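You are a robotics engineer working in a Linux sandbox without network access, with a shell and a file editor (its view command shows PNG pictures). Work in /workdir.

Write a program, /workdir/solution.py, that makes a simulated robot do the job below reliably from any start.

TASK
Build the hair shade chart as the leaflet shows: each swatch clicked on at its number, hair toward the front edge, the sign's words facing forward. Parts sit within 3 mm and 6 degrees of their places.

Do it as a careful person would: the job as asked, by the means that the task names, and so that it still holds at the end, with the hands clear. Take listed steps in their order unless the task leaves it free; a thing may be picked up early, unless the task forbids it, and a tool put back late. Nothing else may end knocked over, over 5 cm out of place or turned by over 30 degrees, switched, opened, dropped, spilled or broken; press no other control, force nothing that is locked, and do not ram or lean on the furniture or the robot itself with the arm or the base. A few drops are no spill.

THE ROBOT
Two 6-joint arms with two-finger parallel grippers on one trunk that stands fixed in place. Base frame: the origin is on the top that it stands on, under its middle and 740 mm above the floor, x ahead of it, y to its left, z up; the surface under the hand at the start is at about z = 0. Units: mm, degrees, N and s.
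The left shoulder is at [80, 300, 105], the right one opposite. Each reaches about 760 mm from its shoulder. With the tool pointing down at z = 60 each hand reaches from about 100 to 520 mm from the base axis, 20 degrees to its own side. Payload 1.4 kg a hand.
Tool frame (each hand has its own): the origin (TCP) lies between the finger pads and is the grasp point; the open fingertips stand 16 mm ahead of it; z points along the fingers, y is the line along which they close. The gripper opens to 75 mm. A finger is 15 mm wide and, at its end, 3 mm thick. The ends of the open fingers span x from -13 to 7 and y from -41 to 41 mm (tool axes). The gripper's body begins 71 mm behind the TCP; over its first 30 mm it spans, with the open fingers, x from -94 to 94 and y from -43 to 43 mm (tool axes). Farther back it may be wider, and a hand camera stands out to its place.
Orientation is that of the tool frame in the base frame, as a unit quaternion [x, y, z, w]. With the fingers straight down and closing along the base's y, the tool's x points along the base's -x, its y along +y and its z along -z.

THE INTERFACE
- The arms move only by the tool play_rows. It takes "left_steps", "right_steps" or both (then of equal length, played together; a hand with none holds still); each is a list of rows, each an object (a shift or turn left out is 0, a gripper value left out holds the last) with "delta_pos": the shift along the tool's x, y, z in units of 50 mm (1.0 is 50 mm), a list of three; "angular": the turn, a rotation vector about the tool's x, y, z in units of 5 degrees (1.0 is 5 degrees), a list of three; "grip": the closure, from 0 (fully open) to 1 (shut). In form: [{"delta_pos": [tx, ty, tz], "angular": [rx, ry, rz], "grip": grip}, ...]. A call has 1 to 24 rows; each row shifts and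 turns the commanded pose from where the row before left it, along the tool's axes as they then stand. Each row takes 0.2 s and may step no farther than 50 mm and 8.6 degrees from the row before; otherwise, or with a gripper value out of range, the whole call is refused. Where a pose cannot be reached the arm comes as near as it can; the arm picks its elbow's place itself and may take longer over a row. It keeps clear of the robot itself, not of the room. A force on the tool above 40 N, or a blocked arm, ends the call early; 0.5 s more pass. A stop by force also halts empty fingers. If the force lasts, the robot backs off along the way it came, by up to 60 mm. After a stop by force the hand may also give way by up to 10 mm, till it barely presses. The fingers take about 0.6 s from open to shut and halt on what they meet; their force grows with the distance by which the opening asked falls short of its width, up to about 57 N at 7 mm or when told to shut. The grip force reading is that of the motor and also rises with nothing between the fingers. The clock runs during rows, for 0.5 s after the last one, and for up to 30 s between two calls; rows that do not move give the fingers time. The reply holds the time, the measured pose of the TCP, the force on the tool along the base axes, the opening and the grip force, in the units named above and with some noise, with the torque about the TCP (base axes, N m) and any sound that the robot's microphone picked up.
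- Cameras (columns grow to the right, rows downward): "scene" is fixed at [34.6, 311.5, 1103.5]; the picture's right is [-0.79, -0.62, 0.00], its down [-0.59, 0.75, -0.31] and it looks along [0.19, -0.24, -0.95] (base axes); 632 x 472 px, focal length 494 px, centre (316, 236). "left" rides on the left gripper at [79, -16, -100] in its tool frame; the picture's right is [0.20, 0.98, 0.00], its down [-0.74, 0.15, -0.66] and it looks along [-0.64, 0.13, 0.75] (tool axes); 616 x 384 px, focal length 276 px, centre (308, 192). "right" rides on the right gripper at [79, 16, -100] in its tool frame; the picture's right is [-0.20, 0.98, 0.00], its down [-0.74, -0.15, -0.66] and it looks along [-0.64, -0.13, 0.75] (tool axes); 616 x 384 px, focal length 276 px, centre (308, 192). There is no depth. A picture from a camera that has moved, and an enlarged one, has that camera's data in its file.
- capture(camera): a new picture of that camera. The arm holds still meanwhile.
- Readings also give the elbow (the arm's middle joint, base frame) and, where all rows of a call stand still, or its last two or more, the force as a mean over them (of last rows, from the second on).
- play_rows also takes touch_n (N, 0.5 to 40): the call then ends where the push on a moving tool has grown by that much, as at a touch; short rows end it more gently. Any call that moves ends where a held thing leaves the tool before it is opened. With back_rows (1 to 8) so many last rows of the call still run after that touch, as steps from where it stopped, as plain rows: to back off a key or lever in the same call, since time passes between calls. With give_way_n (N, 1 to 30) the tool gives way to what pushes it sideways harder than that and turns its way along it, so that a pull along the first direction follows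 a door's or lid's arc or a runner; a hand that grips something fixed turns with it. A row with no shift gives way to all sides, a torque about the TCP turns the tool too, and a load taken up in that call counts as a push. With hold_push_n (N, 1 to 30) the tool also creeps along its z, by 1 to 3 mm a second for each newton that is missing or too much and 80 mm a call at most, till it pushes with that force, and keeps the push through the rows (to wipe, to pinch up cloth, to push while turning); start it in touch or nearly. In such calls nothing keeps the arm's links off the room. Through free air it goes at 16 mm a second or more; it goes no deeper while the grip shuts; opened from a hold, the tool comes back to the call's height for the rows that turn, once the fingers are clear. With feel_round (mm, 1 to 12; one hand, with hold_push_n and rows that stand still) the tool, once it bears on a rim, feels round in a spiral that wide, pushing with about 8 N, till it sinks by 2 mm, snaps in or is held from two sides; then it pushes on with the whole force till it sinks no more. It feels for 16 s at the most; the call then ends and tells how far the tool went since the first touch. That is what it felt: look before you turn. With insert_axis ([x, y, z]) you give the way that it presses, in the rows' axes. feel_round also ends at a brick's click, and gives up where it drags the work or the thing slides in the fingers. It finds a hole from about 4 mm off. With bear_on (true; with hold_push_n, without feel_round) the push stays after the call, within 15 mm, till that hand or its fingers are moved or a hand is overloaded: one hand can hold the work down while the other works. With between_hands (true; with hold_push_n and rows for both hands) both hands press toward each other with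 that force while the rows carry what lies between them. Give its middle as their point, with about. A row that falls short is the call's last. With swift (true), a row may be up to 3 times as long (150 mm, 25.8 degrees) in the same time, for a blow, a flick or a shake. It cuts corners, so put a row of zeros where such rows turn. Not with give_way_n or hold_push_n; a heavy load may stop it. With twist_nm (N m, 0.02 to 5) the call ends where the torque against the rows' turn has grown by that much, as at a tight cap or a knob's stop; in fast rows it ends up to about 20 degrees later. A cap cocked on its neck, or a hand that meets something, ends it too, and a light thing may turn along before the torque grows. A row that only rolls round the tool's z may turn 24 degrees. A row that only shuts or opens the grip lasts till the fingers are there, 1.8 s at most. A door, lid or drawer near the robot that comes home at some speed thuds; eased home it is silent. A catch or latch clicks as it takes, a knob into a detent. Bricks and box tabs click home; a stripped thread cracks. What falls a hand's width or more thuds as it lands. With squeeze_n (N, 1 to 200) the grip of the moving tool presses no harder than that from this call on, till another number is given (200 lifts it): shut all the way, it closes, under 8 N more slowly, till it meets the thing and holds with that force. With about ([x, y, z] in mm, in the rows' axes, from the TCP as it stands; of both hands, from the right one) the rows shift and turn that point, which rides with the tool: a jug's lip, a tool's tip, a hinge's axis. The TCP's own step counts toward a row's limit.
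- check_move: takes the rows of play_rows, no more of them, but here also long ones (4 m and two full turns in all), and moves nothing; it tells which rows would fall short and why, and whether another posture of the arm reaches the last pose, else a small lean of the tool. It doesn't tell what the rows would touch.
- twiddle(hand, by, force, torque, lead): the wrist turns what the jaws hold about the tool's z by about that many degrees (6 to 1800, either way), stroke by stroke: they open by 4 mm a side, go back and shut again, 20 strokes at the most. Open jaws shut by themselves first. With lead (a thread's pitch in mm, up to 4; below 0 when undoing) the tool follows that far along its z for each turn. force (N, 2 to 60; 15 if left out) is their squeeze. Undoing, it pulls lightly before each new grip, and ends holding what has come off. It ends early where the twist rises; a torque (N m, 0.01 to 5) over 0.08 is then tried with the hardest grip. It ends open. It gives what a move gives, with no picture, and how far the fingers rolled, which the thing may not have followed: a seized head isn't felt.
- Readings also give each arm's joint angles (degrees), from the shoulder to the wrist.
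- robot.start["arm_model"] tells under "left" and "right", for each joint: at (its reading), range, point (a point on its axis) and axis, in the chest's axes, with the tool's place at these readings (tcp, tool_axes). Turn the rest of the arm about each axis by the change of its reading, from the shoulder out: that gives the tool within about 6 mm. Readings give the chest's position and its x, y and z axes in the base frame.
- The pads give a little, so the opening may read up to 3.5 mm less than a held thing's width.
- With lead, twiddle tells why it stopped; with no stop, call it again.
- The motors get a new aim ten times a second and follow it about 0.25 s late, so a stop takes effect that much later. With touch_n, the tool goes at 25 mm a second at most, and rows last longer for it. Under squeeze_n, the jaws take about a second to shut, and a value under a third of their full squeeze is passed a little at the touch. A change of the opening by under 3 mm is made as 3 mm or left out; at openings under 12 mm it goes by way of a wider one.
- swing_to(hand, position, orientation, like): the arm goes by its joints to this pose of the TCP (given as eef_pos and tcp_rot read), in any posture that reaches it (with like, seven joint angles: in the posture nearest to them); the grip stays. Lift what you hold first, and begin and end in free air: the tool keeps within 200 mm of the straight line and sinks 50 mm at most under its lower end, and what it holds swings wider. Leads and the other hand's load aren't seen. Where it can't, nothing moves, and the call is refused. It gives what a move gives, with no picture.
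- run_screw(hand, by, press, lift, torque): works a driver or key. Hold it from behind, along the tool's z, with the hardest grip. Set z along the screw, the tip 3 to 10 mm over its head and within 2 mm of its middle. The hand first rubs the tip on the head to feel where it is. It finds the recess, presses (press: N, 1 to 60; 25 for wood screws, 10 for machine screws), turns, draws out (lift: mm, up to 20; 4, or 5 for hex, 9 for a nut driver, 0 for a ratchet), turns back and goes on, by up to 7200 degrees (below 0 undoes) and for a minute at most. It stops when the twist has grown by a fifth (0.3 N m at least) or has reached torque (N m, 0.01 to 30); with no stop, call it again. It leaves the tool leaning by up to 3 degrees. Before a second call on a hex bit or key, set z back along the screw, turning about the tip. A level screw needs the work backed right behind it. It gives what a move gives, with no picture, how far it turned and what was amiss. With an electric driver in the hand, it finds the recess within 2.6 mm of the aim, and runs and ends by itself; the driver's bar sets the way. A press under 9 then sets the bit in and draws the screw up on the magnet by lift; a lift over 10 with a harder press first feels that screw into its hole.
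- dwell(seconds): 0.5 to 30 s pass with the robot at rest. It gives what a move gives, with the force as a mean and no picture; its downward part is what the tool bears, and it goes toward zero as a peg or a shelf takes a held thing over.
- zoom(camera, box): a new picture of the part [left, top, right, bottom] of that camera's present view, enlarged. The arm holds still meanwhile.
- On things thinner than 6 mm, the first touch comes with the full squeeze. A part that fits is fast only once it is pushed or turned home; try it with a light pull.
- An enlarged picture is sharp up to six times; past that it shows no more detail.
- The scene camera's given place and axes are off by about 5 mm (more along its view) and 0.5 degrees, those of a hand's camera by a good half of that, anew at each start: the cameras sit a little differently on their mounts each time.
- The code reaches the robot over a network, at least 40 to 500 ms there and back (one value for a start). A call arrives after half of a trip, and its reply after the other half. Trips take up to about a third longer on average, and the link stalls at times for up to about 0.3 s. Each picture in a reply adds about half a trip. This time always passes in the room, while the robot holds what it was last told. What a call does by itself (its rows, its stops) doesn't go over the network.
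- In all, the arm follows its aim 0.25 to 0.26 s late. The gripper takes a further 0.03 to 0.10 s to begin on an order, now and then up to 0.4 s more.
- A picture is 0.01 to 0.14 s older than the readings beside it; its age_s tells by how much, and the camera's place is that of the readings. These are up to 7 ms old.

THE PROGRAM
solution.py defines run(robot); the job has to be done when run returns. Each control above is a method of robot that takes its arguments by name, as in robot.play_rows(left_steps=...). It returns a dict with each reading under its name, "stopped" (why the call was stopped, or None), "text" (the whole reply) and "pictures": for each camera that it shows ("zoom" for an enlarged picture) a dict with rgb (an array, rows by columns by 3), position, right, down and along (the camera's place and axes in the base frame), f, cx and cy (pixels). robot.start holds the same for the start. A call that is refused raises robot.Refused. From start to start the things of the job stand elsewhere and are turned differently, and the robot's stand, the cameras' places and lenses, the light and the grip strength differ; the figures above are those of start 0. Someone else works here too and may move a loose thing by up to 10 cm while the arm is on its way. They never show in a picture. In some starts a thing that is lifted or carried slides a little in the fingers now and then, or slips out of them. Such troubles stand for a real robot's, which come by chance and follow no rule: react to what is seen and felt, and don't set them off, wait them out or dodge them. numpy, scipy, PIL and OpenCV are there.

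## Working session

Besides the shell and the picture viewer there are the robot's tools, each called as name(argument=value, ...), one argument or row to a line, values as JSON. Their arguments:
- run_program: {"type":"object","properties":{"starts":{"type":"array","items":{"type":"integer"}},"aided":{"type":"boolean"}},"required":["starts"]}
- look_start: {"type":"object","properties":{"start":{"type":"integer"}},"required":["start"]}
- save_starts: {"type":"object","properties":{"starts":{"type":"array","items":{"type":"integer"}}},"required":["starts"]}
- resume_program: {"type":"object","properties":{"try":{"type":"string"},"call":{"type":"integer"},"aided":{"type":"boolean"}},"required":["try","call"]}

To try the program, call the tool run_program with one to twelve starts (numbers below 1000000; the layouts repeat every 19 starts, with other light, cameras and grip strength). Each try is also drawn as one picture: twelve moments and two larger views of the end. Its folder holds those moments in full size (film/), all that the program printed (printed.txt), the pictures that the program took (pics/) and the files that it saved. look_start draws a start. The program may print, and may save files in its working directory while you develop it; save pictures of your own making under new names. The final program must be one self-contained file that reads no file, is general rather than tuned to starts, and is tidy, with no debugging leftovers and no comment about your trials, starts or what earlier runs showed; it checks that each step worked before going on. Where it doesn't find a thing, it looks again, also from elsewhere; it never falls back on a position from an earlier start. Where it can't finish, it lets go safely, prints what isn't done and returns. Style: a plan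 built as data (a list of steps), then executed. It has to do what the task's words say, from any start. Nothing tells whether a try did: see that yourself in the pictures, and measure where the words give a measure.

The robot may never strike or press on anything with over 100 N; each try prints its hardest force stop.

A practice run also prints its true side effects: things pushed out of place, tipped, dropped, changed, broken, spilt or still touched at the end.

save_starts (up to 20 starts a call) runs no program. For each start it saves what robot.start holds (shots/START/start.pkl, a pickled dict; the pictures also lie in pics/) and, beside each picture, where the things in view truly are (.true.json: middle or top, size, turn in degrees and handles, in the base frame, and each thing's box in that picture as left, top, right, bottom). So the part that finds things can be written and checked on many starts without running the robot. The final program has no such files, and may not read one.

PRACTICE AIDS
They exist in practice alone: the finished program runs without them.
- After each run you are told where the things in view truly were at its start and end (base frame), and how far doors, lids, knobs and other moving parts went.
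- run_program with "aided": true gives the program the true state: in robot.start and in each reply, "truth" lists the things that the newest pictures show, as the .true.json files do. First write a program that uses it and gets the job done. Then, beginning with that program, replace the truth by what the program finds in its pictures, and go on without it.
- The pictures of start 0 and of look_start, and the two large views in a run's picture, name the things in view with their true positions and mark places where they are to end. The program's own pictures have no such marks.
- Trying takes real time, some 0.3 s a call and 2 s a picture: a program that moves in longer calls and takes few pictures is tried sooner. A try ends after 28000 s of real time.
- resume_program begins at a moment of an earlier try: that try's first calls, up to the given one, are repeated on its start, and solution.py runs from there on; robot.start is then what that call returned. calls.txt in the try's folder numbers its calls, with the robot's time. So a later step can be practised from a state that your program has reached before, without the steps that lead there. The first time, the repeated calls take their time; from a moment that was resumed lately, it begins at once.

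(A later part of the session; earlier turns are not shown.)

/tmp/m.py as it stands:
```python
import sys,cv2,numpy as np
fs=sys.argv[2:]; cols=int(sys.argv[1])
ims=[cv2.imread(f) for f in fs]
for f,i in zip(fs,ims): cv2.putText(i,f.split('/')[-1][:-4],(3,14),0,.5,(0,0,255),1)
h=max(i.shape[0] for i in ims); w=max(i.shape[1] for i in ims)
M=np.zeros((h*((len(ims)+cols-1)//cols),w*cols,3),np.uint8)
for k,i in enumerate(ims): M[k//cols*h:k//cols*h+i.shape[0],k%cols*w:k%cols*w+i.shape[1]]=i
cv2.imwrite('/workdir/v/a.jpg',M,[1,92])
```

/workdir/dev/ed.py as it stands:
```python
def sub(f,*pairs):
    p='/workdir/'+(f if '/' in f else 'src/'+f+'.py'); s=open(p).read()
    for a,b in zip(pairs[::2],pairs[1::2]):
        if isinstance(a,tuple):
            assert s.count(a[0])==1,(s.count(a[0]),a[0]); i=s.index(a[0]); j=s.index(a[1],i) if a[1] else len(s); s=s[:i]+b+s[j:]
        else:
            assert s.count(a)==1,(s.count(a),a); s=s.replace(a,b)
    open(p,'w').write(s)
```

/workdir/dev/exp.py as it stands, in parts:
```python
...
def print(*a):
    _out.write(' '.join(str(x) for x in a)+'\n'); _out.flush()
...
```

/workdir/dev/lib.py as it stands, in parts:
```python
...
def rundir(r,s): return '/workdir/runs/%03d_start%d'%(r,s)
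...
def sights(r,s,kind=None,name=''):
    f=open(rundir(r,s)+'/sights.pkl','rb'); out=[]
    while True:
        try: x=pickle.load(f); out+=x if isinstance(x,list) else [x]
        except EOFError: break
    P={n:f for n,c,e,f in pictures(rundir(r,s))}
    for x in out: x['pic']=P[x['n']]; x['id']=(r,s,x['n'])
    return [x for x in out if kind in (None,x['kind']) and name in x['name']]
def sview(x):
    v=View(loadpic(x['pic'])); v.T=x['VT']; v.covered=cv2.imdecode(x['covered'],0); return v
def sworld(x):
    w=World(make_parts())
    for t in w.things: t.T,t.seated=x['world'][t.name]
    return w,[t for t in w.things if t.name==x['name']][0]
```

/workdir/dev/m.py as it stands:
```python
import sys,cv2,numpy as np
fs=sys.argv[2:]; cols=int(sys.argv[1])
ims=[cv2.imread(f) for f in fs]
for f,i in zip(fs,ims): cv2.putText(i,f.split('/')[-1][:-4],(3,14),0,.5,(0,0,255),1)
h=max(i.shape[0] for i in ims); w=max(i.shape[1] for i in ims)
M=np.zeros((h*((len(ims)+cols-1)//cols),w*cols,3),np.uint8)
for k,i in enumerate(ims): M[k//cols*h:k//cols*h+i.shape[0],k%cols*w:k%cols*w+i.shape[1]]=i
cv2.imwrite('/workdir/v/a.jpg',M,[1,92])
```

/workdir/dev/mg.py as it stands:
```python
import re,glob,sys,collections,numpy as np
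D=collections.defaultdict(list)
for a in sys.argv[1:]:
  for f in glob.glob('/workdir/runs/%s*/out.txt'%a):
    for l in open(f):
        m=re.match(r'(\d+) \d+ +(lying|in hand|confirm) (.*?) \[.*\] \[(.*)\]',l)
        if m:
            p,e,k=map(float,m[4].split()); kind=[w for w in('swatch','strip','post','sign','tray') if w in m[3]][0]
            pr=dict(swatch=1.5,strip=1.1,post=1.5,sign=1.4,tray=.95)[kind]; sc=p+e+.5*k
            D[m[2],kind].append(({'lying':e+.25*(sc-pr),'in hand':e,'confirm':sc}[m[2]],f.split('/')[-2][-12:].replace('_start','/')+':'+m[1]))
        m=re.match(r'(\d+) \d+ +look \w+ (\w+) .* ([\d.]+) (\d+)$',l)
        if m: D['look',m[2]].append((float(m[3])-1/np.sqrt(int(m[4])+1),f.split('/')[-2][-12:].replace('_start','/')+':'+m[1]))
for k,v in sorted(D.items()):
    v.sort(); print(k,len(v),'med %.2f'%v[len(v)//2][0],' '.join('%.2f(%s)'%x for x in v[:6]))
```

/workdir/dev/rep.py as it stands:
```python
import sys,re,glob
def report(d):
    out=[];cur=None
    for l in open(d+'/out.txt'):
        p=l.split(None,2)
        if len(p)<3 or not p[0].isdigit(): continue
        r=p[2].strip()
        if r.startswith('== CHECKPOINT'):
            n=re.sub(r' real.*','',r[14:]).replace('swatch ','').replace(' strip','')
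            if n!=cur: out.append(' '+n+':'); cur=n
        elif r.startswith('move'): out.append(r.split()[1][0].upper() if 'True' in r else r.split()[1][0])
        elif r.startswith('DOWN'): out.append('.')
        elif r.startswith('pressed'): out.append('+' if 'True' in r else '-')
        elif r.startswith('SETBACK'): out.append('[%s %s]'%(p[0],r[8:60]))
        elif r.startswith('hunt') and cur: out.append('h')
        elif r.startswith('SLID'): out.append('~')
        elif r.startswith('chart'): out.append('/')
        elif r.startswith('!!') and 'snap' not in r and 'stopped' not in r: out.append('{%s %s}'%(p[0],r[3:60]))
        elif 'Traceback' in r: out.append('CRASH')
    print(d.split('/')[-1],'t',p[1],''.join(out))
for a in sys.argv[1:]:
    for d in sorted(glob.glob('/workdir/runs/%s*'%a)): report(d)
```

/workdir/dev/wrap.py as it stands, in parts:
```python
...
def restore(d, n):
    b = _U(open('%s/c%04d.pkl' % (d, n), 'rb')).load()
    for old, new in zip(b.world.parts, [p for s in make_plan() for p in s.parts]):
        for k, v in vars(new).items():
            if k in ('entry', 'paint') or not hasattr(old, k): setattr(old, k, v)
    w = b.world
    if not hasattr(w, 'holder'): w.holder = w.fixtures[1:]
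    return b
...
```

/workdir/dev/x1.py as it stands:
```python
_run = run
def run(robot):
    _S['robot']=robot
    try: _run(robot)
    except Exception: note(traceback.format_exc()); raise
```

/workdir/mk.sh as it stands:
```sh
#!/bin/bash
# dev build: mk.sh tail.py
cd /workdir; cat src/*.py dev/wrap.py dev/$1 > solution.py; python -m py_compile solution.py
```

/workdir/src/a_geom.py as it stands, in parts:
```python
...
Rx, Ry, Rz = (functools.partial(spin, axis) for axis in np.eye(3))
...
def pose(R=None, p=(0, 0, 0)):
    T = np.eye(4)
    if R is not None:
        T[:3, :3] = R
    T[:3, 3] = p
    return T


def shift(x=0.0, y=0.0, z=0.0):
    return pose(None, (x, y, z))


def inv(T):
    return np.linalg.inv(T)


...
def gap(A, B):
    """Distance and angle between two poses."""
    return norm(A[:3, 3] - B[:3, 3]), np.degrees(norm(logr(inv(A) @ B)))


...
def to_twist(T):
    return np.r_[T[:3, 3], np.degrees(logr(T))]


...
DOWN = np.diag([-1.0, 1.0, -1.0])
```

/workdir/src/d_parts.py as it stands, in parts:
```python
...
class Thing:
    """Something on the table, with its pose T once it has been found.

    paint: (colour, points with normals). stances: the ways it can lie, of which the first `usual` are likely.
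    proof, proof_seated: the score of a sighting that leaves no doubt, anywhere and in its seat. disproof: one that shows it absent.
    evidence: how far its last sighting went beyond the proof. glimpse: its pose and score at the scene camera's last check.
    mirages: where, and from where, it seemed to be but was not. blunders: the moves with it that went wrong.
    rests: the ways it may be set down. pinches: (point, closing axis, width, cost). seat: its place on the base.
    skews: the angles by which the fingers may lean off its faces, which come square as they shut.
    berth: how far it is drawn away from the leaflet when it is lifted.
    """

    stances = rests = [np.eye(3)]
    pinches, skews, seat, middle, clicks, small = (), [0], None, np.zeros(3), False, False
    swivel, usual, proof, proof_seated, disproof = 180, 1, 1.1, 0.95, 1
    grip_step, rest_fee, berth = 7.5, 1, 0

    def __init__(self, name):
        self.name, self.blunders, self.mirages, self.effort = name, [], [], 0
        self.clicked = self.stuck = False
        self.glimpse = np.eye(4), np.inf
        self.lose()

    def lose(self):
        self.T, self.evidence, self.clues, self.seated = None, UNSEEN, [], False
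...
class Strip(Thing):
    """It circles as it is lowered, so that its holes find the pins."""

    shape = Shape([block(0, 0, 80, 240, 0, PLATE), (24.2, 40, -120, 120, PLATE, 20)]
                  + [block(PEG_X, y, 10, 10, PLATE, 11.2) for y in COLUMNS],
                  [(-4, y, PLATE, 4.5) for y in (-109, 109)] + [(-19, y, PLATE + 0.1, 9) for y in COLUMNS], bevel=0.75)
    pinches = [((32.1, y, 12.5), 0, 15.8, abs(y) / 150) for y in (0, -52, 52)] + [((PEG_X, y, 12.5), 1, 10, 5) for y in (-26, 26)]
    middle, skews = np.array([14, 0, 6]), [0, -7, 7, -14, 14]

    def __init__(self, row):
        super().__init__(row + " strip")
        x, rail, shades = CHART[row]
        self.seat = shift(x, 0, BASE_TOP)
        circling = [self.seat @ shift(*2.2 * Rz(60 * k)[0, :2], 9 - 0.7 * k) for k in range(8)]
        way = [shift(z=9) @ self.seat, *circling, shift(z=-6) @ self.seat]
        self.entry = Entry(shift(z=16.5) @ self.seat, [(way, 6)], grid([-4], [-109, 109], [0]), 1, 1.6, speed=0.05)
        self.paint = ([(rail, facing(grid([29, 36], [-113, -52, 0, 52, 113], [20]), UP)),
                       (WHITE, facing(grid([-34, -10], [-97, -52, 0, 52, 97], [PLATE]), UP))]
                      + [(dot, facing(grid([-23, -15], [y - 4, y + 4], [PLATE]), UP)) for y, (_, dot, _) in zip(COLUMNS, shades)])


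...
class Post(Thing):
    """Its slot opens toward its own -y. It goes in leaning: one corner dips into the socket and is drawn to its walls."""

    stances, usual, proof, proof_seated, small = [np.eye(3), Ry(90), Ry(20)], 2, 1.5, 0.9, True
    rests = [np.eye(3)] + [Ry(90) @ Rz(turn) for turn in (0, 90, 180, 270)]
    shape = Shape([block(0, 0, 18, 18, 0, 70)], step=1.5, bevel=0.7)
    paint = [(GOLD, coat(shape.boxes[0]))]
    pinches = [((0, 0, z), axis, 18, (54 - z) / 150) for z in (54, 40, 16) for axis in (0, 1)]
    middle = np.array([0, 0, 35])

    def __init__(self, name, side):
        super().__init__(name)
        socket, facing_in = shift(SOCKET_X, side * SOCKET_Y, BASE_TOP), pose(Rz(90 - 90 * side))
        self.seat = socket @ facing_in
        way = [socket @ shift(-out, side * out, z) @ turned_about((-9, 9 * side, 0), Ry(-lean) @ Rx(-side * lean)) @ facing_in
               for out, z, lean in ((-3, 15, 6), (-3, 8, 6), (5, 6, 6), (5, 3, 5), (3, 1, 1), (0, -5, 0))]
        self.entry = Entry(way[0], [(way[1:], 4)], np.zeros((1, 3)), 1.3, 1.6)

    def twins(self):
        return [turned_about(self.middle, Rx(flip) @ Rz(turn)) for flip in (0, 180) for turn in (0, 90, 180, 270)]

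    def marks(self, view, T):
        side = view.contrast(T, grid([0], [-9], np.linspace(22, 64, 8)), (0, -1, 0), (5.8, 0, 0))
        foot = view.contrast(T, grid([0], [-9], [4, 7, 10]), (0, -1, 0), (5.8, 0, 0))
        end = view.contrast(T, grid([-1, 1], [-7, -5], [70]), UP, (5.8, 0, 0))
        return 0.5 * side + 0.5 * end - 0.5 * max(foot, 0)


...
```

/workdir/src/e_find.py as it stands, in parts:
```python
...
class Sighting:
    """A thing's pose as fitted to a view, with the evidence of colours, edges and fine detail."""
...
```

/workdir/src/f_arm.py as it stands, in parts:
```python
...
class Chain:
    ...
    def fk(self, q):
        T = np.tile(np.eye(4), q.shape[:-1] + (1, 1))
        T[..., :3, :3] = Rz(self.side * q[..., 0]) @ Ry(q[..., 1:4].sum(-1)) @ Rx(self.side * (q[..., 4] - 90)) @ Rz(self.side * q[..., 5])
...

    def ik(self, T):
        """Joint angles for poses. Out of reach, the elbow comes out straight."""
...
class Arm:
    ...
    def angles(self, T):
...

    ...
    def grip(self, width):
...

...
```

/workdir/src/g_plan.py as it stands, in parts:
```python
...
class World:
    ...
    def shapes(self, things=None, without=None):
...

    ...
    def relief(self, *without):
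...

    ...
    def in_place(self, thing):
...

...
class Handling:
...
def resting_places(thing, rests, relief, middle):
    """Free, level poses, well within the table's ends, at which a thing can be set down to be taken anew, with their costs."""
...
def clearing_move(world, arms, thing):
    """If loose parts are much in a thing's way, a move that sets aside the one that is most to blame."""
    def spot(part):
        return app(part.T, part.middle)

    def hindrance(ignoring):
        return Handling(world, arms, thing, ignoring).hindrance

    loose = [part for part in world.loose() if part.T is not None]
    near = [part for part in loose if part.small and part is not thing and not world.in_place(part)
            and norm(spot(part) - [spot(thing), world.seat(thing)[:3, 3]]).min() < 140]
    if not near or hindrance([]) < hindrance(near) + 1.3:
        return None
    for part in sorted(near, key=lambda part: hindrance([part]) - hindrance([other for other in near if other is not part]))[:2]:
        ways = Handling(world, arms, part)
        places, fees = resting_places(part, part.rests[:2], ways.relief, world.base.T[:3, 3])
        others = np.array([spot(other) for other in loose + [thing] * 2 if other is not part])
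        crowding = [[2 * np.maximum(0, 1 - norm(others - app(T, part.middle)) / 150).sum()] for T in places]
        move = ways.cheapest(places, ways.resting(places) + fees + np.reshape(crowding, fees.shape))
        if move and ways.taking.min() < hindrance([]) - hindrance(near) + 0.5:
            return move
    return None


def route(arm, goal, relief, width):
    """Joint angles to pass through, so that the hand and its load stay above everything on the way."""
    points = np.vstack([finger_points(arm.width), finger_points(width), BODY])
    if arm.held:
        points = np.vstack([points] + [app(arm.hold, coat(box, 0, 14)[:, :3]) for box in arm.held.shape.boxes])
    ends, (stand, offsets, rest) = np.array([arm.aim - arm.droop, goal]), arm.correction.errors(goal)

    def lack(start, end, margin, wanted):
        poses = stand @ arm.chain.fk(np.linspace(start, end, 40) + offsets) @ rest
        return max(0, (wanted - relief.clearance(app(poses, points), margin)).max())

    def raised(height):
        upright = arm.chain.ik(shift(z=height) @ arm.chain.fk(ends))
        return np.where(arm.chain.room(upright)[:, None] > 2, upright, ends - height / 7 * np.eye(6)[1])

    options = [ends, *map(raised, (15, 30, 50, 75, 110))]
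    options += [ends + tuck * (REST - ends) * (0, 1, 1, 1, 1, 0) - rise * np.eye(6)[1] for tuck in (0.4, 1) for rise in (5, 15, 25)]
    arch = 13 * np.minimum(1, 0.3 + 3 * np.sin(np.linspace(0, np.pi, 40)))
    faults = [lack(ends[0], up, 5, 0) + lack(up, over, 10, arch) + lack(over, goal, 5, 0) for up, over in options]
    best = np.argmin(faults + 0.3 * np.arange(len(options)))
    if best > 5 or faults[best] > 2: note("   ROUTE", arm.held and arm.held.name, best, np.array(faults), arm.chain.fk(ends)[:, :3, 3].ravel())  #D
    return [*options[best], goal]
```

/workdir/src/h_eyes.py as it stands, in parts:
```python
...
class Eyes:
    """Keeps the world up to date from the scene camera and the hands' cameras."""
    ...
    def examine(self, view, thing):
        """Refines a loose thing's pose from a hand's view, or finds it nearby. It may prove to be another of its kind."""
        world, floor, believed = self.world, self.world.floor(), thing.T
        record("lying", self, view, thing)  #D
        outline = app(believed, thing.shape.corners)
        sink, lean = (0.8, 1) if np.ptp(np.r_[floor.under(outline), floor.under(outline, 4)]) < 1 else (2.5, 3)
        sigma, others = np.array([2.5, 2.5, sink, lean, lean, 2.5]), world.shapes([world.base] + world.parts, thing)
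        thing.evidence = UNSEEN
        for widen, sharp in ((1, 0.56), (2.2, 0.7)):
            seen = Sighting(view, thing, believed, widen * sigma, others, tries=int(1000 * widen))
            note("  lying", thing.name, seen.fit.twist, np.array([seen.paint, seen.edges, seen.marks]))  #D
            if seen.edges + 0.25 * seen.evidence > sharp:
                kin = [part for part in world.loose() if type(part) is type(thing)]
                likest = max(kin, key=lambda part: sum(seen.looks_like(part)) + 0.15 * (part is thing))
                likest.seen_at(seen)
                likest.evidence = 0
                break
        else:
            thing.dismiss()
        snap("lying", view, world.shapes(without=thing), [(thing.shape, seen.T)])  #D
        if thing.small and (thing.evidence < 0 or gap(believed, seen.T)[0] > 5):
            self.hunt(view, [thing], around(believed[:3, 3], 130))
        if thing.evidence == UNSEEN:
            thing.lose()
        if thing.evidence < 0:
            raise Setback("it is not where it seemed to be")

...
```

```bash
cd /workdir && cat > /tmp/e.py <<'EOF'
exec(open('/workdir/dev/ed.py').read())
sub('g_plan', '''    def raised(height):
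        upright = arm.chain.ik(shift(z=height) @ arm.chain.fk(ends))''', '''    def raised(height, ahead=0):
        upright = arm.chain.ik(shift(ahead, 0, height) @ arm.chain.fk(ends))''',
'''    options = [ends, *map(raised, (15, 30, 50, 75, 110))]''', '''    options = [ends, *map(raised, (15, 30, 50, 75, 110)), raised(50, ahead=45)]''',
'''resting_places(part, part.rests[:2], ''', '''resting_places(part, part.rests, ''', 'if best > 5 or', 'if best > 5 or')
sub('d_parts', '''    stances, usual, proof, proof_seated, small = [np.eye(3), Ry(90), Ry(20)], 2, 1.5, 0.9, True
''', '''    stances, usual, small = [np.eye(3), Ry(90), Ry(20)], 2, True
    proof, proof_seated, disproof = 1.5, 0.9, 1.2
''', '''    berth: how far it is drawn away from the leaflet when it is lifted.
''', '''    berth: how far it is drawn away from the leaflet when it is lifted. repeats: the shifts after which much of it looks the same.
''', '''    grip_step, rest_fee, berth = 7.5, 1, 0
''', '''    grip_step, rest_fee, berth, repeats = 7.5, 1, 0, ()
''', '''    middle, skews = np.array([14, 0, 6]), [0, -7, 7, -14, 14]
''', '''    middle, skews, repeats = np.array([14, 0, 6]), [0, -7, 7, -14, 14], [shift(y=y) for y in (-104, -52, 52, 104)]
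''')
sub('h_eyes', '''                kin = [part''', '''                seen = max([seen] + [Sighting(view, thing, seen.T @ step, sigma, others) for step in thing.repeats],
                           key=lambda seen: seen.score)
                kin = [part''')
EOF
python3 /tmp/e.py; grep -n "def sights" -A22 dev/lib.py | cut -c1-260
```

```text
113:def sights(r,s,kind=None,name=''):
114-    f=open(rundir(r,s)+'/sights.pkl','rb'); out=[]
115-    while True:
116-        try: x=pickle.load(f); out+=x if isinstance(x,list) else [x]
117-        except EOFError: break
118-    P={n:f for n,c,e,f in pictures(rundir(r,s))}
119-    for x in out: x['pic']=P[x['n']]; x['id']=(r,s,x['n'])
120-    return [x for x in out if kind in (None,x['kind']) and name in x['name']]
121-def sview(x):
122-    v=View(loadpic(x['pic'])); v.T=x['VT']; v.covered=cv2.imdecode(x['covered'],0); return v
123-def sworld(x):
124-    w=World(make_parts())
125-    for t in w.things: t.T,t.seated=x['world'][t.name]
126-    return w,[t for t in w.things if t.name==x['name']][0]
```

```bash
cd /workdir && cat > dev/t29.py <<'EOF'
# strips: margin between the true pose and its repeats, and recovery from displaced beliefs
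exec(open('/workdir/dev/lib.py').read())
import glob
def note(*a): pass
rng=np.random.default_rng(int(sys.argv[1])); M=[]; out=collections.Counter()
for d in sorted(glob.glob('/workdir/runs/03[24]_*'))[int(sys.argv[1])::2]:
    r,s=int(d[14:17]),int(d.split('start')[1])
    for x in sights(r,s,'lying','strip'):
        w,t=sworld(x); v=sview(x); E=Eyes(None,[],w); T0=t.T
        try: E.examine(v,t)
        except Setback: print(x['id'],'setback'); continue
        T=t.T; others=w.shapes([w.base]+w.parts,t); sg=np.array([2.5,2.5,.8,1,1,2.5])
        sc=[Sighting(v,t,T@st,sg,others).score for st in [np.eye(4)]+t.repeats]
        M.append(sc[0]-max(sc[1:]))
        if M[-1]<0.15 or gap(T0,T)[0]>5: print(x['id'],t.name,np.round(sc,2),np.round(gap(T0,T),1))
        if not w.in_place(t):
            for k in range(3):
                w,t=sworld(x); E=Eyes(None,[],w); dy=rng.uniform(-100,100); t.T=T@shift(rng.uniform(-8,8),dy)
                try: E.examine(v,t); res='ok' if gap(t.T,T)[0]<3 else 'WRONG'
                except Setback: res='setback'
                out[res]+=1
                if res=='WRONG': print('  wrong',x['id'],t.name,round(dy),to_twist(inv(T)@t.T))
print(np.percentile(M,[0,10,50]),out)
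EOF
(python3 dev/t29.py 0 > /tmp/a.txt 2>&1 & python3 dev/t29.py 1 > /tmp/b.txt 2>&1; wait; cat /tmp/a.txt /tmp/b.txt)
```

```text
(32, 153, 45) natural strip [1.26 0.69 0.75 1.07 0.91] [30.5  0.3]
(32, 153, 48) setback
(34, 615200, 45) natural strip [1.18 0.68 0.71 0.99 0.88] [30.4  0.1]
(34, 615200, 47) natural strip [1.19 0.79 0.74 1.05 0.97] [52.1  0.3]
[0.14 0.19 0.36] Counter({'ok': 44, 'setback': 19})
(32, 166, 44) setback
[0.16 0.22 0.39] Counter({'ok': 41, 'setback': 13})
```

```bash
cd /workdir && cat > /tmp/t.py <<'EOF'
exec(open('/workdir/dev/lib.py').read())
for n in (198,229):
    b=restore(rundir(34,885291),n); w=b.world
    th=[p for p in w.parts if p.name=='swatch 5.6'][0]
    m=clearing_move(w,b.arms,th); print(m and (m.thing.name,m.cost,m.target[:3,3],m.grip[:3,2]))
b=restore(rundir(34,885291),219); w=b.world; a=b.arms[1]
route(a,a.angles(pose(Ry(-37)@DOWN,(395,-184,53))),w.relief(),45)
EOF
python3 /tmp/t.py; ./mk.sh x1.py; cp -r src keep/src_035
```

```text
('right post', np.float64(6.712829686468007), array([ 307.92, -362.47,   15.  ]), array([0.  , 0.71, 0.71]))
('right post', np.float64(6.6253905015412675), array([ 307.92, -269.53,   15.  ]), array([0.  , 0.79, 0.61]))
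   ROUTE None 6 [ 881.86  866.84  851.81  832.35  809.2  1628.27   37.88 1652.59 1606.46 1568.58 1600.86 1564.09 1505.94] [ 143.88   62.43   55.12  401.53 -186.94   52.29]
```

run_program(
  starts=[30016,241451,943297,408954,383411,995931],
)

```text
start 30016: the program ran to its end; ended at 1371 s after 574 calls; force stops 0; side effects: none; picture: runs/035_start30016/film.png
truly, at the start (base frame, mm): chart base middle [338.0, 38.0, 15.0], turned -88.0 degrees; sign post middle [447.0, -464.0, 35.0], turned 31.0 degrees; sign post middle [331.0, -453.0, 35.0], turned 34.0 degrees; chart sign middle [470.0, -290.0, 37.0], turned -90.0 degrees; fashion shade strip middle [335.0, 330.0, 16.0], turned -90.0 degrees; natural shade strip middle [227.0, 330.0, 16.0], turned -90.0 degrees; warm shade strip middle [473.0, 369.0, 16.0], turned 75.0 degrees; hair swatch middle [305.0, -362.0, 14.0], turned 49.0 degrees; hair swatch middle [385.0, -288.0, 14.0], turned -90.0 degrees; hair swatch middle [213.0, -235.0, 14.0], turned -90.0 degrees; hair swatch middle [299.0, -182.0, 14.0], turned -90.0 degrees; hair swatch middle [385.0, -182.0, 14.0], turned -90.0 degrees; hair swatch middle [213.0, -341.0, 14.0], turned -90.0 degrees; hair swatch middle [299.0, -235.0, 14.0], turned -90.0 degrees; hair swatch middle [299.0, -288.0, 14.0], turned -90.0 degrees; hair swatch middle [203.0, -290.0, 14.0], turned -102.0 degrees
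truly, at the end (base frame, mm): chart base middle [338.0, 38.0, 15.0], turned -88.0 degrees; sign post middle [468.0, -58.0, 51.0], turned 91.0 degrees; sign post middle [463.0, 142.0, 51.0], turned -88.0 degrees; chart sign middle [466.0, 42.0, 63.0], turned -88.0 degrees; fashion shade strip middle [234.0, 35.0, 26.0], turned -88.0 degrees; natural shade strip middle [401.0, 40.0, 26.0], turned -88.0 degrees; warm shade strip middle [318.0, 38.0, 26.0], turned -88.0 degrees; hair swatch middle [392.0, 118.0, 29.0], turned -88.0 degrees; hair swatch middle [393.0, 66.0, 29.0], turned -88.0 degrees; hair swatch middle [395.0, 14.0, 29.0], turned -88.0 degrees; hair swatch middle [396.0, -38.0, 29.0], turned -89.0 degrees; hair swatch middle [308.0, 116.0, 29.0], turned -89.0 degrees; hair swatch middle [310.0, 64.0, 29.0], turned -89.0 degrees; hair swatch middle [311.0, 12.0, 29.0], turned -89.0 degrees; hair swatch middle [313.0, -41.0, 29.0], turned -88.0 degrees; hair swatch middle [224.0, 113.0, 29.0], turned -88.0 degrees
Setback: stopped in row 7 (left hand): the held thing left the tool; the commanded pose is now the measured one
The shade chart is built.

start 241451: the program ran to its end; ended at 1047 s after 513 calls; force stops 0; side effects: none; picture: runs/035_start241451/film.png
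truly, at the start (base frame, mm): chart base middle [346.0, 69.0, 15.0], turned -89.0 degrees; sign post middle [435.0, -369.0, 41.0], turned 44.0 degrees; sign post middle [349.0, -328.0, 41.0], turned -82.0 degrees; chart sign middle [470.0, -240.0, 37.0], turned -90.0 degrees; fashion shade strip middle [335.0, 380.0, 16.0], turned -90.0 degrees; natural shade strip middle [227.0, 380.0, 16.0], turned -90.0 degrees; warm shade strip middle [443.0, 380.0, 16.0], turned -90.0 degrees; hair swatch middle [299.0, -291.0, 14.0], turned -90.0 degrees; hair swatch middle [385.0, -238.0, 14.0], turned -90.0 degrees; hair swatch middle [213.0, -185.0, 14.0], turned -90.0 degrees; hair swatch middle [299.0, -132.0, 14.0], turned -90.0 degrees; hair swatch middle [385.0, -132.0, 14.0], turned -90.0 degrees; hair swatch middle [213.0, -291.0, 14.0], turned -90.0 degrees; hair swatch middle [299.0, -185.0, 14.0], turned -90.0 degrees; hair swatch middle [299.0, -238.0, 14.0], turned -90.0 degrees; hair swatch middle [213.0, -238.0, 14.0], turned -90.0 degrees
truly, at the end (base frame, mm): chart base middle [346.0, 69.0, 15.0], turned -89.0 degrees; sign post middle [471.0, 172.0, 51.0], turned -88.0 degrees; sign post middle [476.0, -28.0, 51.0], turned 91.0 degrees; chart sign middle [474.0, 71.0, 63.0], turned -89.0 degrees; fashion shade strip middle [241.0, 66.0, 26.0], turned -89.0 degrees; natural shade strip middle [409.0, 71.0, 26.0], turned -89.0 degrees; warm shade strip middle [325.0, 68.0, 26.0], turned -89.0 degrees; hair swatch middle [400.0, 149.0, 29.0], turned -91.0 degrees; hair swatch middle [402.0, 96.0, 29.0], turned -89.0 degrees; hair swatch middle [403.0, 44.0, 29.0], turned -89.0 degrees; hair swatch middle [404.0, -8.0, 29.0], turned -88.0 degrees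; hair swatch middle [317.0, 146.0, 29.0], turned -89.0 degrees; hair swatch middle [318.0, 93.0, 29.0], turned -88.0 degrees; hair swatch middle [319.0, 42.0, 29.0], turned -89.0 degrees; hair swatch middle [320.0, -11.0, 29.0], turned -88.0 degrees; hair swatch middle [232.0, 143.0, 29.0], turned -87.0 degrees
Setback: it is not where it seemed to be
The shade chart is built.

start 943297: the program ran to its end; ended at 1340 s after 602 calls; force stops 0; side effects: none; picture: runs/035_start943297/film.png
truly, at the start (base frame, mm): chart base middle [345.0, 85.0, 15.0], turned -94.0 degrees; sign post middle [439.0, -223.0, 41.0], turned 103.0 degrees; sign post middle [331.0, -359.0, 41.0], turned 45.0 degrees; chart sign middle [470.0, -240.0, 37.0], turned -90.0 degrees; fashion shade strip middle [335.0, 380.0, 16.0], turned -90.0 degrees; natural shade strip middle [227.0, 380.0, 16.0], turned -90.0 degrees; warm shade strip middle [443.0, 380.0, 16.0], turned -90.0 degrees; hair swatch middle [299.0, -291.0, 14.0], turned -90.0 degrees; hair swatch middle [385.0, -238.0, 14.0], turned -90.0 degrees; hair swatch middle [213.0, -185.0, 14.0], turned -90.0 degrees; hair swatch middle [299.0, -132.0, 14.0], turned -90.0 degrees; hair swatch middle [385.0, -132.0, 14.0], turned -90.0 degrees; hair swatch middle [213.0, -291.0, 14.0], turned -90.0 degrees; hair swatch middle [303.0, -196.0, 14.0], turned 96.0 degrees; hair swatch middle [299.0, -238.0, 14.0], turned -90.0 degrees; hair swatch middle [213.0, -238.0, 14.0], turned -90.0 degrees
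truly, at the end (base frame, mm): chart base middle [345.0, 85.0, 15.0], turned -94.0 degrees; sign post middle [467.0, -23.0, 51.0], turned 86.0 degrees; sign post middle [480.0, 176.0, 51.0], turned -94.0 degrees; chart sign middle [474.0, 77.0, 63.0], turned -94.0 degrees; fashion shade strip middle [241.0, 92.0, 26.0], turned -94.0 degrees; natural shade strip middle [410.0, 80.0, 26.0], turned -94.0 degrees; warm shade strip middle [326.0, 86.0, 26.0], turned -94.0 degrees; hair swatch middle [408.0, 159.0, 29.0], turned -94.0 degrees; hair swatch middle [404.0, 107.0, 29.0], turned -94.0 degrees; hair swatch middle [401.0, 55.0, 29.0], turned -94.0 degrees; hair swatch middle [397.0, 3.0, 29.0], turned -95.0 degrees; hair swatch middle [324.0, 164.0, 29.0], turned -94.0 degrees; hair swatch middle [320.0, 113.0, 29.0], turned -95.0 degrees; hair swatch middle [317.0, 61.0, 29.0], turned -94.0 degrees; hair swatch middle [313.0, 9.0, 29.0], turned -94.0 degrees; hair swatch middle [240.0, 170.0, 29.0], turned -92.0 degrees
Setback: stopped in row 7 (right hand): the held thing left the tool; the commanded pose is now the measured one
Setback: it is not where it seemed to be
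The shade chart is built.

start 408954: the program ran to its end; ended at 1226 s after 600 calls; force stops 0; side effects: none; picture: runs/035_start408954/film.png
truly, at the start (base frame, mm): chart base middle [339.0, 67.0, 15.0], turned -94.0 degrees; sign post middle [530.0, -294.0, 9.0], turned -1.0 degrees; sign post middle [375.0, -428.0, 9.0], turned -104.0 degrees; chart sign middle [470.0, -240.0, 37.0], turned -90.0 degrees; fashion shade strip middle [335.0, 380.0, 16.0], turned -90.0 degrees; natural shade strip middle [227.0, 380.0, 16.0], turned -90.0 degrees; warm shade strip middle [443.0, 380.0, 16.0], turned -90.0 degrees; hair swatch middle [299.0, -291.0, 14.0], turned -90.0 degrees; hair swatch middle [385.0, -238.0, 14.0], turned -90.0 degrees; hair swatch middle [213.0, -185.0, 14.0], turned -90.0 degrees; hair swatch middle [299.0, -132.0, 14.0], turned -90.0 degrees; hair swatch middle [385.0, -132.0, 14.0], turned -90.0 degrees; hair swatch middle [213.0, -291.0, 14.0], turned -90.0 degrees; hair swatch middle [299.0, -185.0, 14.0], turned -90.0 degrees; hair swatch middle [297.0, -242.0, 14.0], turned 71.0 degrees; hair swatch middle [213.0, -238.0, 14.0], turned -90.0 degrees
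truly, at the end (base frame, mm): chart base middle [339.0, 67.0, 15.0], turned -94.0 degrees; sign post middle [460.0, -42.0, 51.0], turned 86.0 degrees; sign post middle [473.0, 158.0, 51.0], turned -93.0 degrees; chart sign middle [467.0, 57.0, 63.0], turned -94.0 degrees; fashion shade strip middle [235.0, 73.0, 26.0], turned -94.0 degrees; natural shade strip middle [403.0, 62.0, 26.0], turned -94.0 degrees; warm shade strip middle [319.0, 68.0, 26.0], turned -94.0 degrees; hair swatch middle [401.0, 140.0, 29.0], turned -94.0 degrees; hair swatch middle [397.0, 89.0, 29.0], turned -94.0 degrees; hair swatch middle [394.0, 37.0, 29.0], turned -95.0 degrees; hair swatch middle [390.0, -15.0, 29.0], turned -93.0 degrees; hair swatch middle [317.0, 146.0, 29.0], turned -94.0 degrees; hair swatch middle [314.0, 94.0, 29.0], turned -93.0 degrees; hair swatch middle [310.0, 43.0, 29.0], turned -95.0 degrees; hair swatch middle [307.0, -9.0, 29.0], turned -94.0 degrees; hair swatch middle [233.0, 152.0, 29.0], turned -95.0 degrees
Setback: stopped in row 5 (right hand): the held thing left the tool; the commanded pose is now the measured one
The shade chart is built.

start 383411: the program ran to its end; ended at 1096 s after 516 calls; force stops 0; side effects: none; picture: runs/035_start383411/film.png
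truly, at the start (base frame, mm): chart base middle [355.0, 52.0, 15.0], turned -90.0 degrees; sign post middle [480.0, -422.0, 9.0], turned -138.0 degrees; sign post middle [297.0, -339.0, 41.0], turned -136.0 degrees; chart sign middle [470.0, -240.0, 37.0], turned -90.0 degrees; fashion shade strip middle [336.0, 373.0, 16.0], turned -90.0 degrees; natural shade strip middle [228.0, 373.0, 16.0], turned -90.0 degrees; warm shade strip middle [471.0, 428.0, 16.0], turned -85.0 degrees; hair swatch middle [299.0, -291.0, 14.0], turned -90.0 degrees; hair swatch middle [385.0, -238.0, 14.0], turned -90.0 degrees; hair swatch middle [213.0, -185.0, 14.0], turned -90.0 degrees; hair swatch middle [299.0, -132.0, 14.0], turned -90.0 degrees; hair swatch middle [385.0, -132.0, 14.0], turned -90.0 degrees; hair swatch middle [213.0, -291.0, 14.0], turned -90.0 degrees; hair swatch middle [299.0, -185.0, 14.0], turned -90.0 degrees; hair swatch middle [299.0, -238.0, 14.0], turned -90.0 degrees; hair swatch middle [213.0, -238.0, 14.0], turned -90.0 degrees
truly, at the end (base frame, mm): chart base middle [355.0, 52.0, 15.0], turned -90.0 degrees; sign post middle [483.0, -49.0, 51.0], turned 90.0 degrees; sign post middle [484.0, 151.0, 51.0], turned -90.0 degrees; chart sign middle [484.0, 50.0, 63.0], turned -90.0 degrees; fashion shade strip middle [251.0, 52.0, 26.0], turned -90.0 degrees; natural shade strip middle [419.0, 51.0, 26.0], turned -91.0 degrees; warm shade strip middle [334.0, 52.0, 26.0], turned -90.0 degrees; hair swatch middle [412.0, 129.0, 29.0], turned -91.0 degrees; hair swatch middle [412.0, 77.0, 29.0], turned -90.0 degrees; hair swatch middle [411.0, 25.0, 29.0], turned -91.0 degrees; hair swatch middle [411.0, -27.0, 29.0], turned -91.0 degrees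; hair swatch middle [327.0, 130.0, 29.0], turned -90.0 degrees; hair swatch middle [327.0, 78.0, 29.0], turned -91.0 degrees; hair swatch middle [327.0, 26.0, 29.0], turned -90.0 degrees; hair swatch middle [327.0, -25.0, 29.0], turned -92.0 degrees; hair swatch middle [244.0, 131.0, 29.0], turned -91.0 degrees
The shade chart is built.

start 995931: the program ran to its end; ended at 1106 s after 535 calls; force stops 0; side effects: none; picture: runs/035_start995931/film.png
truly, at the start (base frame, mm): chart base middle [347.0, 56.0, 15.0], turned -93.0 degrees; sign post middle [466.0, -410.0, 9.0], turned -90.0 degrees; sign post middle [250.0, -406.0, 35.0], turned 131.0 degrees; chart sign middle [470.0, -240.0, 37.0], turned -90.0 degrees; fashion shade strip middle [335.0, 380.0, 16.0], turned -90.0 degrees; natural shade strip middle [227.0, 380.0, 16.0], turned -90.0 degrees; warm shade strip middle [443.0, 380.0, 16.0], turned -90.0 degrees; hair swatch middle [299.0, -291.0, 14.0], turned -90.0 degrees; hair swatch middle [385.0, -238.0, 14.0], turned -90.0 degrees; hair swatch middle [213.0, -185.0, 14.0], turned -90.0 degrees; hair swatch middle [299.0, -132.0, 14.0], turned -90.0 degrees; hair swatch middle [385.0, -132.0, 14.0], turned -90.0 degrees; hair swatch middle [213.0, -291.0, 14.0], turned -90.0 degrees; hair swatch middle [299.0, -185.0, 14.0], turned -90.0 degrees; hair swatch middle [299.0, -238.0, 14.0], turned -90.0 degrees; hair swatch middle [213.0, -238.0, 14.0], turned -90.0 degrees
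truly, at the end (base frame, mm): chart base middle [347.0, 56.0, 15.0], turned -93.0 degrees; sign post middle [468.0, -52.0, 51.0], turned 87.0 degrees; sign post middle [480.0, 148.0, 51.0], turned -93.0 degrees; chart sign middle [474.0, 47.0, 63.0], turned -93.0 degrees; fashion shade strip middle [243.0, 63.0, 26.0], turned -93.0 degrees; natural shade strip middle [411.0, 52.0, 26.0], turned -94.0 degrees; warm shade strip middle [327.0, 57.0, 26.0], turned -93.0 degrees; hair swatch middle [408.0, 131.0, 29.0], turned -94.0 degrees; hair swatch middle [405.0, 79.0, 29.0], turned -94.0 degrees; hair swatch middle [402.0, 26.0, 29.0], turned -92.0 degrees; hair swatch middle [398.0, -25.0, 29.0], turned -94.0 degrees; hair swatch middle [324.0, 136.0, 29.0], turned -94.0 degrees; hair swatch middle [321.0, 84.0, 29.0], turned -94.0 degrees; hair swatch middle [318.0, 32.0, 29.0], turned -93.0 degrees; hair swatch middle [315.0, -20.0, 29.0], turned -94.0 degrees; hair swatch middle [241.0, 140.0, 29.0], turned -93.0 degrees
The shade chart is built.
```

```bash
cd /workdir; python3 dev/rep.py 035 2>&1 | cut -c1-520; grep -h ROUTE runs/035_*/out.txt | cut -c1-200; python3 dev/mg.py 035 2>&1 | tail -30 | cut -c1-200
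```

```text
035_start241451 t 1047  natural:L. warm:L. fashion:L./ 1.0:rrL.+ 4.0:R.+ 7.0:R.+ 10.0:R.+/ 5.6:R.+ 6.4:rh[227 it is not where it seemed to be]/hR.+ 8.3:R.+ 9.5:R.+/ V2:rR.+ B1:R.+ T3:R.+ S1:R.+/ left post:rL. right post:rR./ sign:R../ end:
035_start30016 t 1370  natural:L. warm:L[61 stopped in row 7 (left hand): the held thing left th]/hL. fashion:L./ 1.0:rL.+ 4.0:R.+ 7.0:rR.+ 10.0:R.+/ natural:L/ 5.6:R....+ 6.4:rR.+ 8.3:R.+ 9.5:R....+/h V2:rR.+ B1:R.+ T3:R.+ S1:R.+/ left post:rL. right post:R./ sign:R../ end:
035_start383411 t 1096  natural:L. warm:L. fashion:L./ 1.0:rL.+ 4.0:R.+ 7.0:R.+ 10.0:R..+/ 5.6:R.+ 6.4:rrR.+ 8.3:R.+ 9.5:R.+/ V2:rR..+ B1:R.+ T3:R.+ S1:R..+/ left post:rL. right post:rrR./ sign:R../ end:
035_start408954 t 1226  natural:L. warm:L. fashion:L./ 1.0:rL...+ 4.0:R.+ 7.0:R.+ 10.0:R.+/ 5.6:R..+ 6.4:rR...+ 8.3:R.+ 9.5:R.+/ V2:rR....+ B1:R.+ T3:R.+ S1:R.+/ left post:rL. right post:rhrrhrR./ sign:R[538 stopped in row 5 (right hand): the held thing left t]/hR../ end:
035_start943297 t 1340  natural:L. warm:L. fashion:L./ 1.0:rL.+ 4.0:rrL.+ 7.0:R.+ 10.0:R.+/ 5.6:rL.+ 6.4:rR.+ 8.3:R.+ 9.5:R..+/ V2:rL.+ B1:R.+ T3:R.+ S1:R.+/ left post:rL. right post:L./ sign:R[494 stopped in row 7 (right hand): the held thing left t]/hr[527 it is not where it seemed to be]/hr../ end:
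035_start995931 t 1106  natural:L. warm:L. fashion:L./ 1.0:rhrL.+ 4.0:R.+ 7.0:R....+ 10.0:R.+/ 5.6:R.+ 6.4:rR.+ 8.3:R..+ 9.5:R.+/ V2:rR.+ B1:R.+ T3:L.+ S1:R.+/ left post:rL. right post:rrR./ sign:R../ end:
86 216    ROUTE warm strip 8 [173.32 158.23 143.15 123.04 97.89 62.58 196.67 21.09 0. 0. 0. 0. 0. ] [496.48 347.52 58.38 348.97 46.76 64.11]
101 224    ROUTE None 3 [71.56 56.64 41.71 30.06 30.06 30.06 36.78 30.06 30.06 30.06 30.06 30.06 30.06] [ 312.9 -477.1 165.7 321.66 -291.24 54.68]
('confirm', 'post') 84 med 1.81 0.94(/943297:511) 0.95(/943297:486) 0.95(/943297:549) 1.03(/943297:600) 1.04(/383411:473) 1.05(/383411:514)
('confirm', 'sign') 40 med 2.18 1.91(/943297:549) 1.98(/943297:96) 2.06(/995931:103) 2.06(/995931:218) 2.08(/995931:315) 2.08(/995931:411)
('confirm', 'strip') 125 med 1.15 0.90(5/30016:239) 0.90(5/30016:260) 0.91(5/30016:383) 0.91(5/30016:534) 0.92(5/30016:475) 0.96(/995931:494)
('confirm', 'swatch') 504 med 1.98 -0.14(5/30016:383) 0.45(/241451:242) 1.74(5/30016:78) 1.75(5/30016:130) 1.76(/995931:103) 1.76(/995931:315)
('confirm', 'tray') 84 med 1.48 1.23(/408954:557) 1.30(/408954:598) 1.32(/408954:445) 1.32(/408954:530) 1.33(/408954:229) 1.34(/408954:123)
('in hand', 'post') 40 med 0.75 0.52(/995931:434) 0.54(/995931:436) 0.61(/383411:452) 0.64(/241451:452) 0.64(/995931:473) 0.66(/241451:450)
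('in hand', 'sign') 14 med 0.81 0.64(/408954:570) 0.68(/943297:573) 0.69(/408954:568) 0.72(/241451:485) 0.72(/383411:486) 0.73(/943297:575)
('in hand', 'strip') 36 med 0.77 0.67(5/30016:89) 0.70(/995931:52) 0.70(/995931:81) 0.71(/383411:51) 0.71(/995931:64) 0.72(/383411:49)
('in hand', 'swatch') 186 med 0.82 0.62(/995931:353) 0.65(/943297:283) 0.65(/995931:165) 0.67(/995931:163) 0.68(/408954:401) 0.68(/408954:403)
('look', 'False') 255 med 0.69 0.50(/408954:450) 0.51(/408954:478) 0.52(/995931:122) 0.52(/943297:459) 0.53(/383411:423) 0.54(/383411:115)
('look', 'True') 346 med 0.69 0.45(/383411:51) 0.47(/383411:55) 0.50(/995931:52) 0.50(/383411:49) 0.53(/995931:50) 0.53(5/30016:49)
('lying', 'post') 42 med 0.91 0.76(/241451:431) 0.77(/383411:423) 0.82(/408954:475) 0.82(/943297:443) 0.82(/995931:444) 0.84(/241451:407)
('lying', 'sign') 19 med 0.82 0.54(/943297:525) 0.55(/943297:525) 0.65(/943297:564) 0.68(/943297:586) 0.74(/241451:478) 0.75(/383411:478)
('lying', 'strip') 38 med 0.83 0.68(/995931:72) 0.73(/995931:56) 0.74(/995931:87) 0.76(/383411:44) 0.78(/995931:45) 0.78(/383411:55)
('lying', 'swatch') 168 med 0.94 -0.36(/995931:108) -0.35(/995931:108) -0.29(/241451:227) -0.26(/241451:227) 0.79(/241451:143) 0.81(/995931:360)
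```

```bash
cd /workdir && d=runs/035_start943297; awk '$1>=488' $d/out.txt | grep -v "confirm [swnf][waa]"| cut -c1-170 | head -70; python3 dev/m.py 2 $(ls $d/s05[126]*_{lying,held}.jpg | sort | head -8)
```

```text
488 1049 == CHECKPOINT sign real 1565 cpu 159 rss 491
488 1049  move right 2.62 True  [466.01 79.33 32. ] -4 0 grip [ 0. 0.66 -0.75] [ 0. -30. 52.]
491 1055   look right False [-1.07 1.33 0.04 -0.34 -0.22 0.32] sigma [2.7 2.41 2.41 0.56 0.56 0.61] 0.59 2538
491 1055   lying sign [ 0.72 2.81 -0.21 0.43 -1.4 0.26] [0.39 0.86 0. ]
492 1059    settle [-0.09 0.14 0.8 -0.13 -0.16 0.21] [-0.03 -0.18 0.11 -0.12 0.14 -0.11] [0. 0. 0. 0. 0. 0.]
493 1060   width 2.8
494 1062    !! {'stopped': 'stopped in row 7 (right hand): the held thing left the tool; the commanded pose is now the measured one'}
494 1062 SETBACK stopped in row 7 (right hand): the held thing left the tool; the commanded pose is now the measured one
511 1079   chart [-0. -0. 0. 0. -0. -0.] 0.69 3160 [-0. -0. 0. 0. -0. -0.] 0.69
511 1079   confirm left post [ 0.03 0.26 -0. 0. 0. -0.46] [0.35 0.7 0.5 ]
511 1079   confirm right post [ 0.39 -0.39 0. 0. 0. -0.67] [0.05 0.71 0.35]
511 1079   confirm left tray [-0.17 -0.02 -0. 0. 0. 0.01] [0.79 0.83 0. ]
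511 1079   confirm right tray [-0.07 0.46 -0. 0. 0. 0.09] [0.73 0.81 0. ]
511 1079   hunt sign [ 447.26 -238.69 8. ] 0 90 [0.49 0.82 1.2 0.41]
513 1097 == CHECKPOINT sign real 1619 cpu 169 rss 491
513 1097  move right 3.66 False  [348.63 -93.56 131.45] -41 73 grip [-0.95 0.32 0. ] [ 5.5 -50. 31. ]
516 1132   look right False [ 0.3 -0.92 0.31 -0.1 -0.07 0.18] sigma [1.55 1.52 1.45 0.37 0.37 0.36] 0.67 1810
516 1132   lying sign [ 0.05 -1.42 0.26 0.23 -0.07 0.04] [0.47 0.9 1.03]
517 1136    settle [-0.85 -0.04 -0.1 0.05 -0.32 -0.25] [ 0.03 0.08 -0.05 -0.01 0.32 0.27] [0. 0. 0. 0. 0. 0.]
519 1139   width 60.8
522 1144   look right False [ 0.5 1.29 0.41 -0.1 -0.17 -0.14] sigma [1.76 1.72 1.54 0.41 0.41 0.41] 0.64 1975
522 1144   in hand sign [-0.39 0.04 0.43 -0.07 0.23 -0.03] [0.51 0.87 0.2 ]
525 1149   look left False [ 0.63 -1.16 1.94 -0.11 -0.01 0.08] sigma [2.68 2.75 2.23 0.55 0.56 0.56] 0.65 1345
525 1149   lying sign [ 1.15 1.15 0.51 -0.47 0.08 0.09] [0.48 0.62 0. ]
525 1149   lying sign [ 4.53 2.03 -0.09 -0.92 0.39 -1.17] [0.47 0.62 0. ]
525 1149   DISMISS sign [351.39 -97.76 126.83]
527 1153 SETBACK it is not where it seemed to be
532 1162   look right False [ 1.22 -0.34 -0.09 -0.01 0.04 0.24] sigma [1.19 1.18 1.21 0.31 0.3 0.3 ] 0.63 1402
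549 1182   chart [ 0. 0. 0. 0. -0. -0.] 0.69 3160 [ 0. 0. 0. 0. -0. -0.] 0.69
549 1182   confirm left post [ 0.04 0.26 -0. 0. 0. -0.4 ] [0.35 0.7 0.5 ]
549 1182   confirm right post [ 0.4 -0.4 0. 0. 0. -0.64] [0.05 0.72 0.35]
549 1182   confirm left tray [-0.17 -0.02 -0. 0. 0. 0.01] [0.79 0.83 0. ]
549 1182   confirm right tray [ 1.65 0.1 -0. 0. 0. 0.23] [0.73 0.81 0. ]
549 1182   confirm sign [ 1.2 0.04 0. -0. -0. 0.33] [0.49 0.82 1.2 ]
549 1182   hunt sign [ 447.33 -240.51 8. ] 0 90 [0.49 0.82 1.2 0.41]
551 1200 == CHECKPOINT sign real 1761 cpu 211 rss 519
551 1200  move right 3.94 False  [ 351.32 -101.37 128.46] -21 80 grip [-0.98 0.2 0. ] [ 5.5 -25. 31. ]
554 1233   look right False [ 1.18 0.12 -1.19 -0.31 0.3 -0.36] sigma [1.66 1.67 1.47 0.39 0.4 0.38] 0.78 244
554 1233   lying sign [-0.33 -0.66 -0.93 -0.21 0.01 -0.28] [0.46 0.98 0.46]
555 1236    settle [-0.46 0.11 1.01 0. -0.04 0.11] [ 0.02 -0.09 -0.11 0.2 -0.04 -0.09] [0. 0. 0. 0. 0. 0.]
557 1240   width 60.8
560 1245   look right False [-1.62 1.78 -0.52 0.13 0.14 -0.1 ] sigma [1.75 1.74 1.54 0.4 0.42 0.41] 0.74 383
560 1245   in hand sign [-0.28 0.06 0.35 -0.06 -0.34 0.25] [ 0.45 0.98 -0.28]
564 1252   look left False [0.03 0.55 0.71 0.53 0.35 0.42] sigma [2.31 2.39 1.97 0.53 0.54 0.49] 0.63 797
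564 1252   lying sign [ 0.22 -1.75 -0.57 0.23 0.29 -0.4 ] [0.36 0.73 0. ]
565 1256    settle [ 0.11 -1.28 -0.38 0.14 0.06 -0.07] [ 0. 0.06 -0.18 -0.02 -0.06 -0.05] [0. 0. 0. 0. 0. 0.]
566 1256   look left False [ 1.29 -0.43 -0.4 -0.06 0.35 -0.12] sigma [1.49 1.45 1.38 0.36 0.37 0.35] 0.66 674
566 1256   lying sign [-0.08 0.53 0.12 0.06 0.13 0.54] [0.32 0.85 0. ]
567 1260    settle [-0.86 -0.28 0.39 0.23 -0.01 -0.11] [-0.18 -0.03 0.19 -0.38 -0.17 -0.14] [ 0. 0.02 -0.06 -0.01 -0.02 -0.02]
568 1261   width 2.8
573 1272   look left True [ 0.43 1.82 -0.56 0.08 -0.13 -0.18] sigma [1.7 1.65 1.61 0.4 0.4 0.41] 0.64 365
573 1272   in hand sign [-0.08 0.22 0.1 0.13 -0.28 0. ] [0.42 0.68 0. ]
574 1276    settle [ 1.13 0.95 -0.19 -0.09 0.32 0.01] [ 0.02 -0.21 0.31 -0.07 -0.33 -0.01] [-0.06 0.01 0. -0.2 -0.08 -0.07]
575 1276   look left True [ 0.04 0.54 -1.19 0.04 0.09 -0.01] sigma [1.46 1.43 1.55 0.37 0.38 0.37] 0.67 490
575 1276   in hand sign [-0.23 0.15 0.69 0.16 -0.25 0.2 ] [0.46 0.73 0. ]
575 1276   aim [[ 1.05 -0.13 -2.28] [ 1.4 -0.24 -1.67]]
576 1279    settle [ 3.54 -0.24 2.25 0.13 0.11 -0.27] [ 0.03 0.04 -0.99 0.68 -0.07 -0.05] [-0.05 -0.06 0.13 -0.22 -0.23 -0.07]
576 1279   aim [[-0.45 0.59 -4.4 ] [-0.53 0.54 -4.06]]
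581 1302   DOWN [[ 0.34 0.27 33.28] [ 0.21 0.28 33.83]] [ 0.5 -0.6 0.1]
583 1308   DOWN [[ 0.04 -0.63 1.37] [-0.54 -0.59 0.91]] [0.7 1.4 1.7]
586 1311   look left True [-0.7 -0.94 0.52 -0.26 0.24 -0.2 ] sigma [1.46 1.41 1.54 0.37 0.38 0.36] 0.65 436
586 1311   lying sign [ 1.95 -0.13 -0.25 0.07 -0.64 0.61] [0.35 0.75 0. ]
586 1311   RESULT sign [ 2.3 0.07 -0.25 0.11 -0.63 0.61]
600 1326   chart [ 0.18 0. 0. 0. -0. -0.01] 0.68 3185 [ 0.18 0. 0. 0. -0. -0.01] 0.68
600 1326   confirm left post [-0.03 -0.39 0. 0. 0. -0.91] [0.37 0.67 0.29]
600 1326   confirm right post [ 0.42 0.21 0. -0. 0. -1.55] [0.17 0.68 0.35]
600 1326   confirm sign [ 0.74 1.11 0. -0. -0. 0.04] [0.58 0.96 1.38]
600 1326   confirm left tray [-0.16 -0.02 -0. 0. 0. 0.01] [0.79 0.83 0. ]
600 1326   confirm right tray [ 1.68 0.11 -0. 0. 0. 0.23] [0.71 0.81 0. ]
602 1340 == CHECKPOINT end real 1968 cpu 249 rss 519
```

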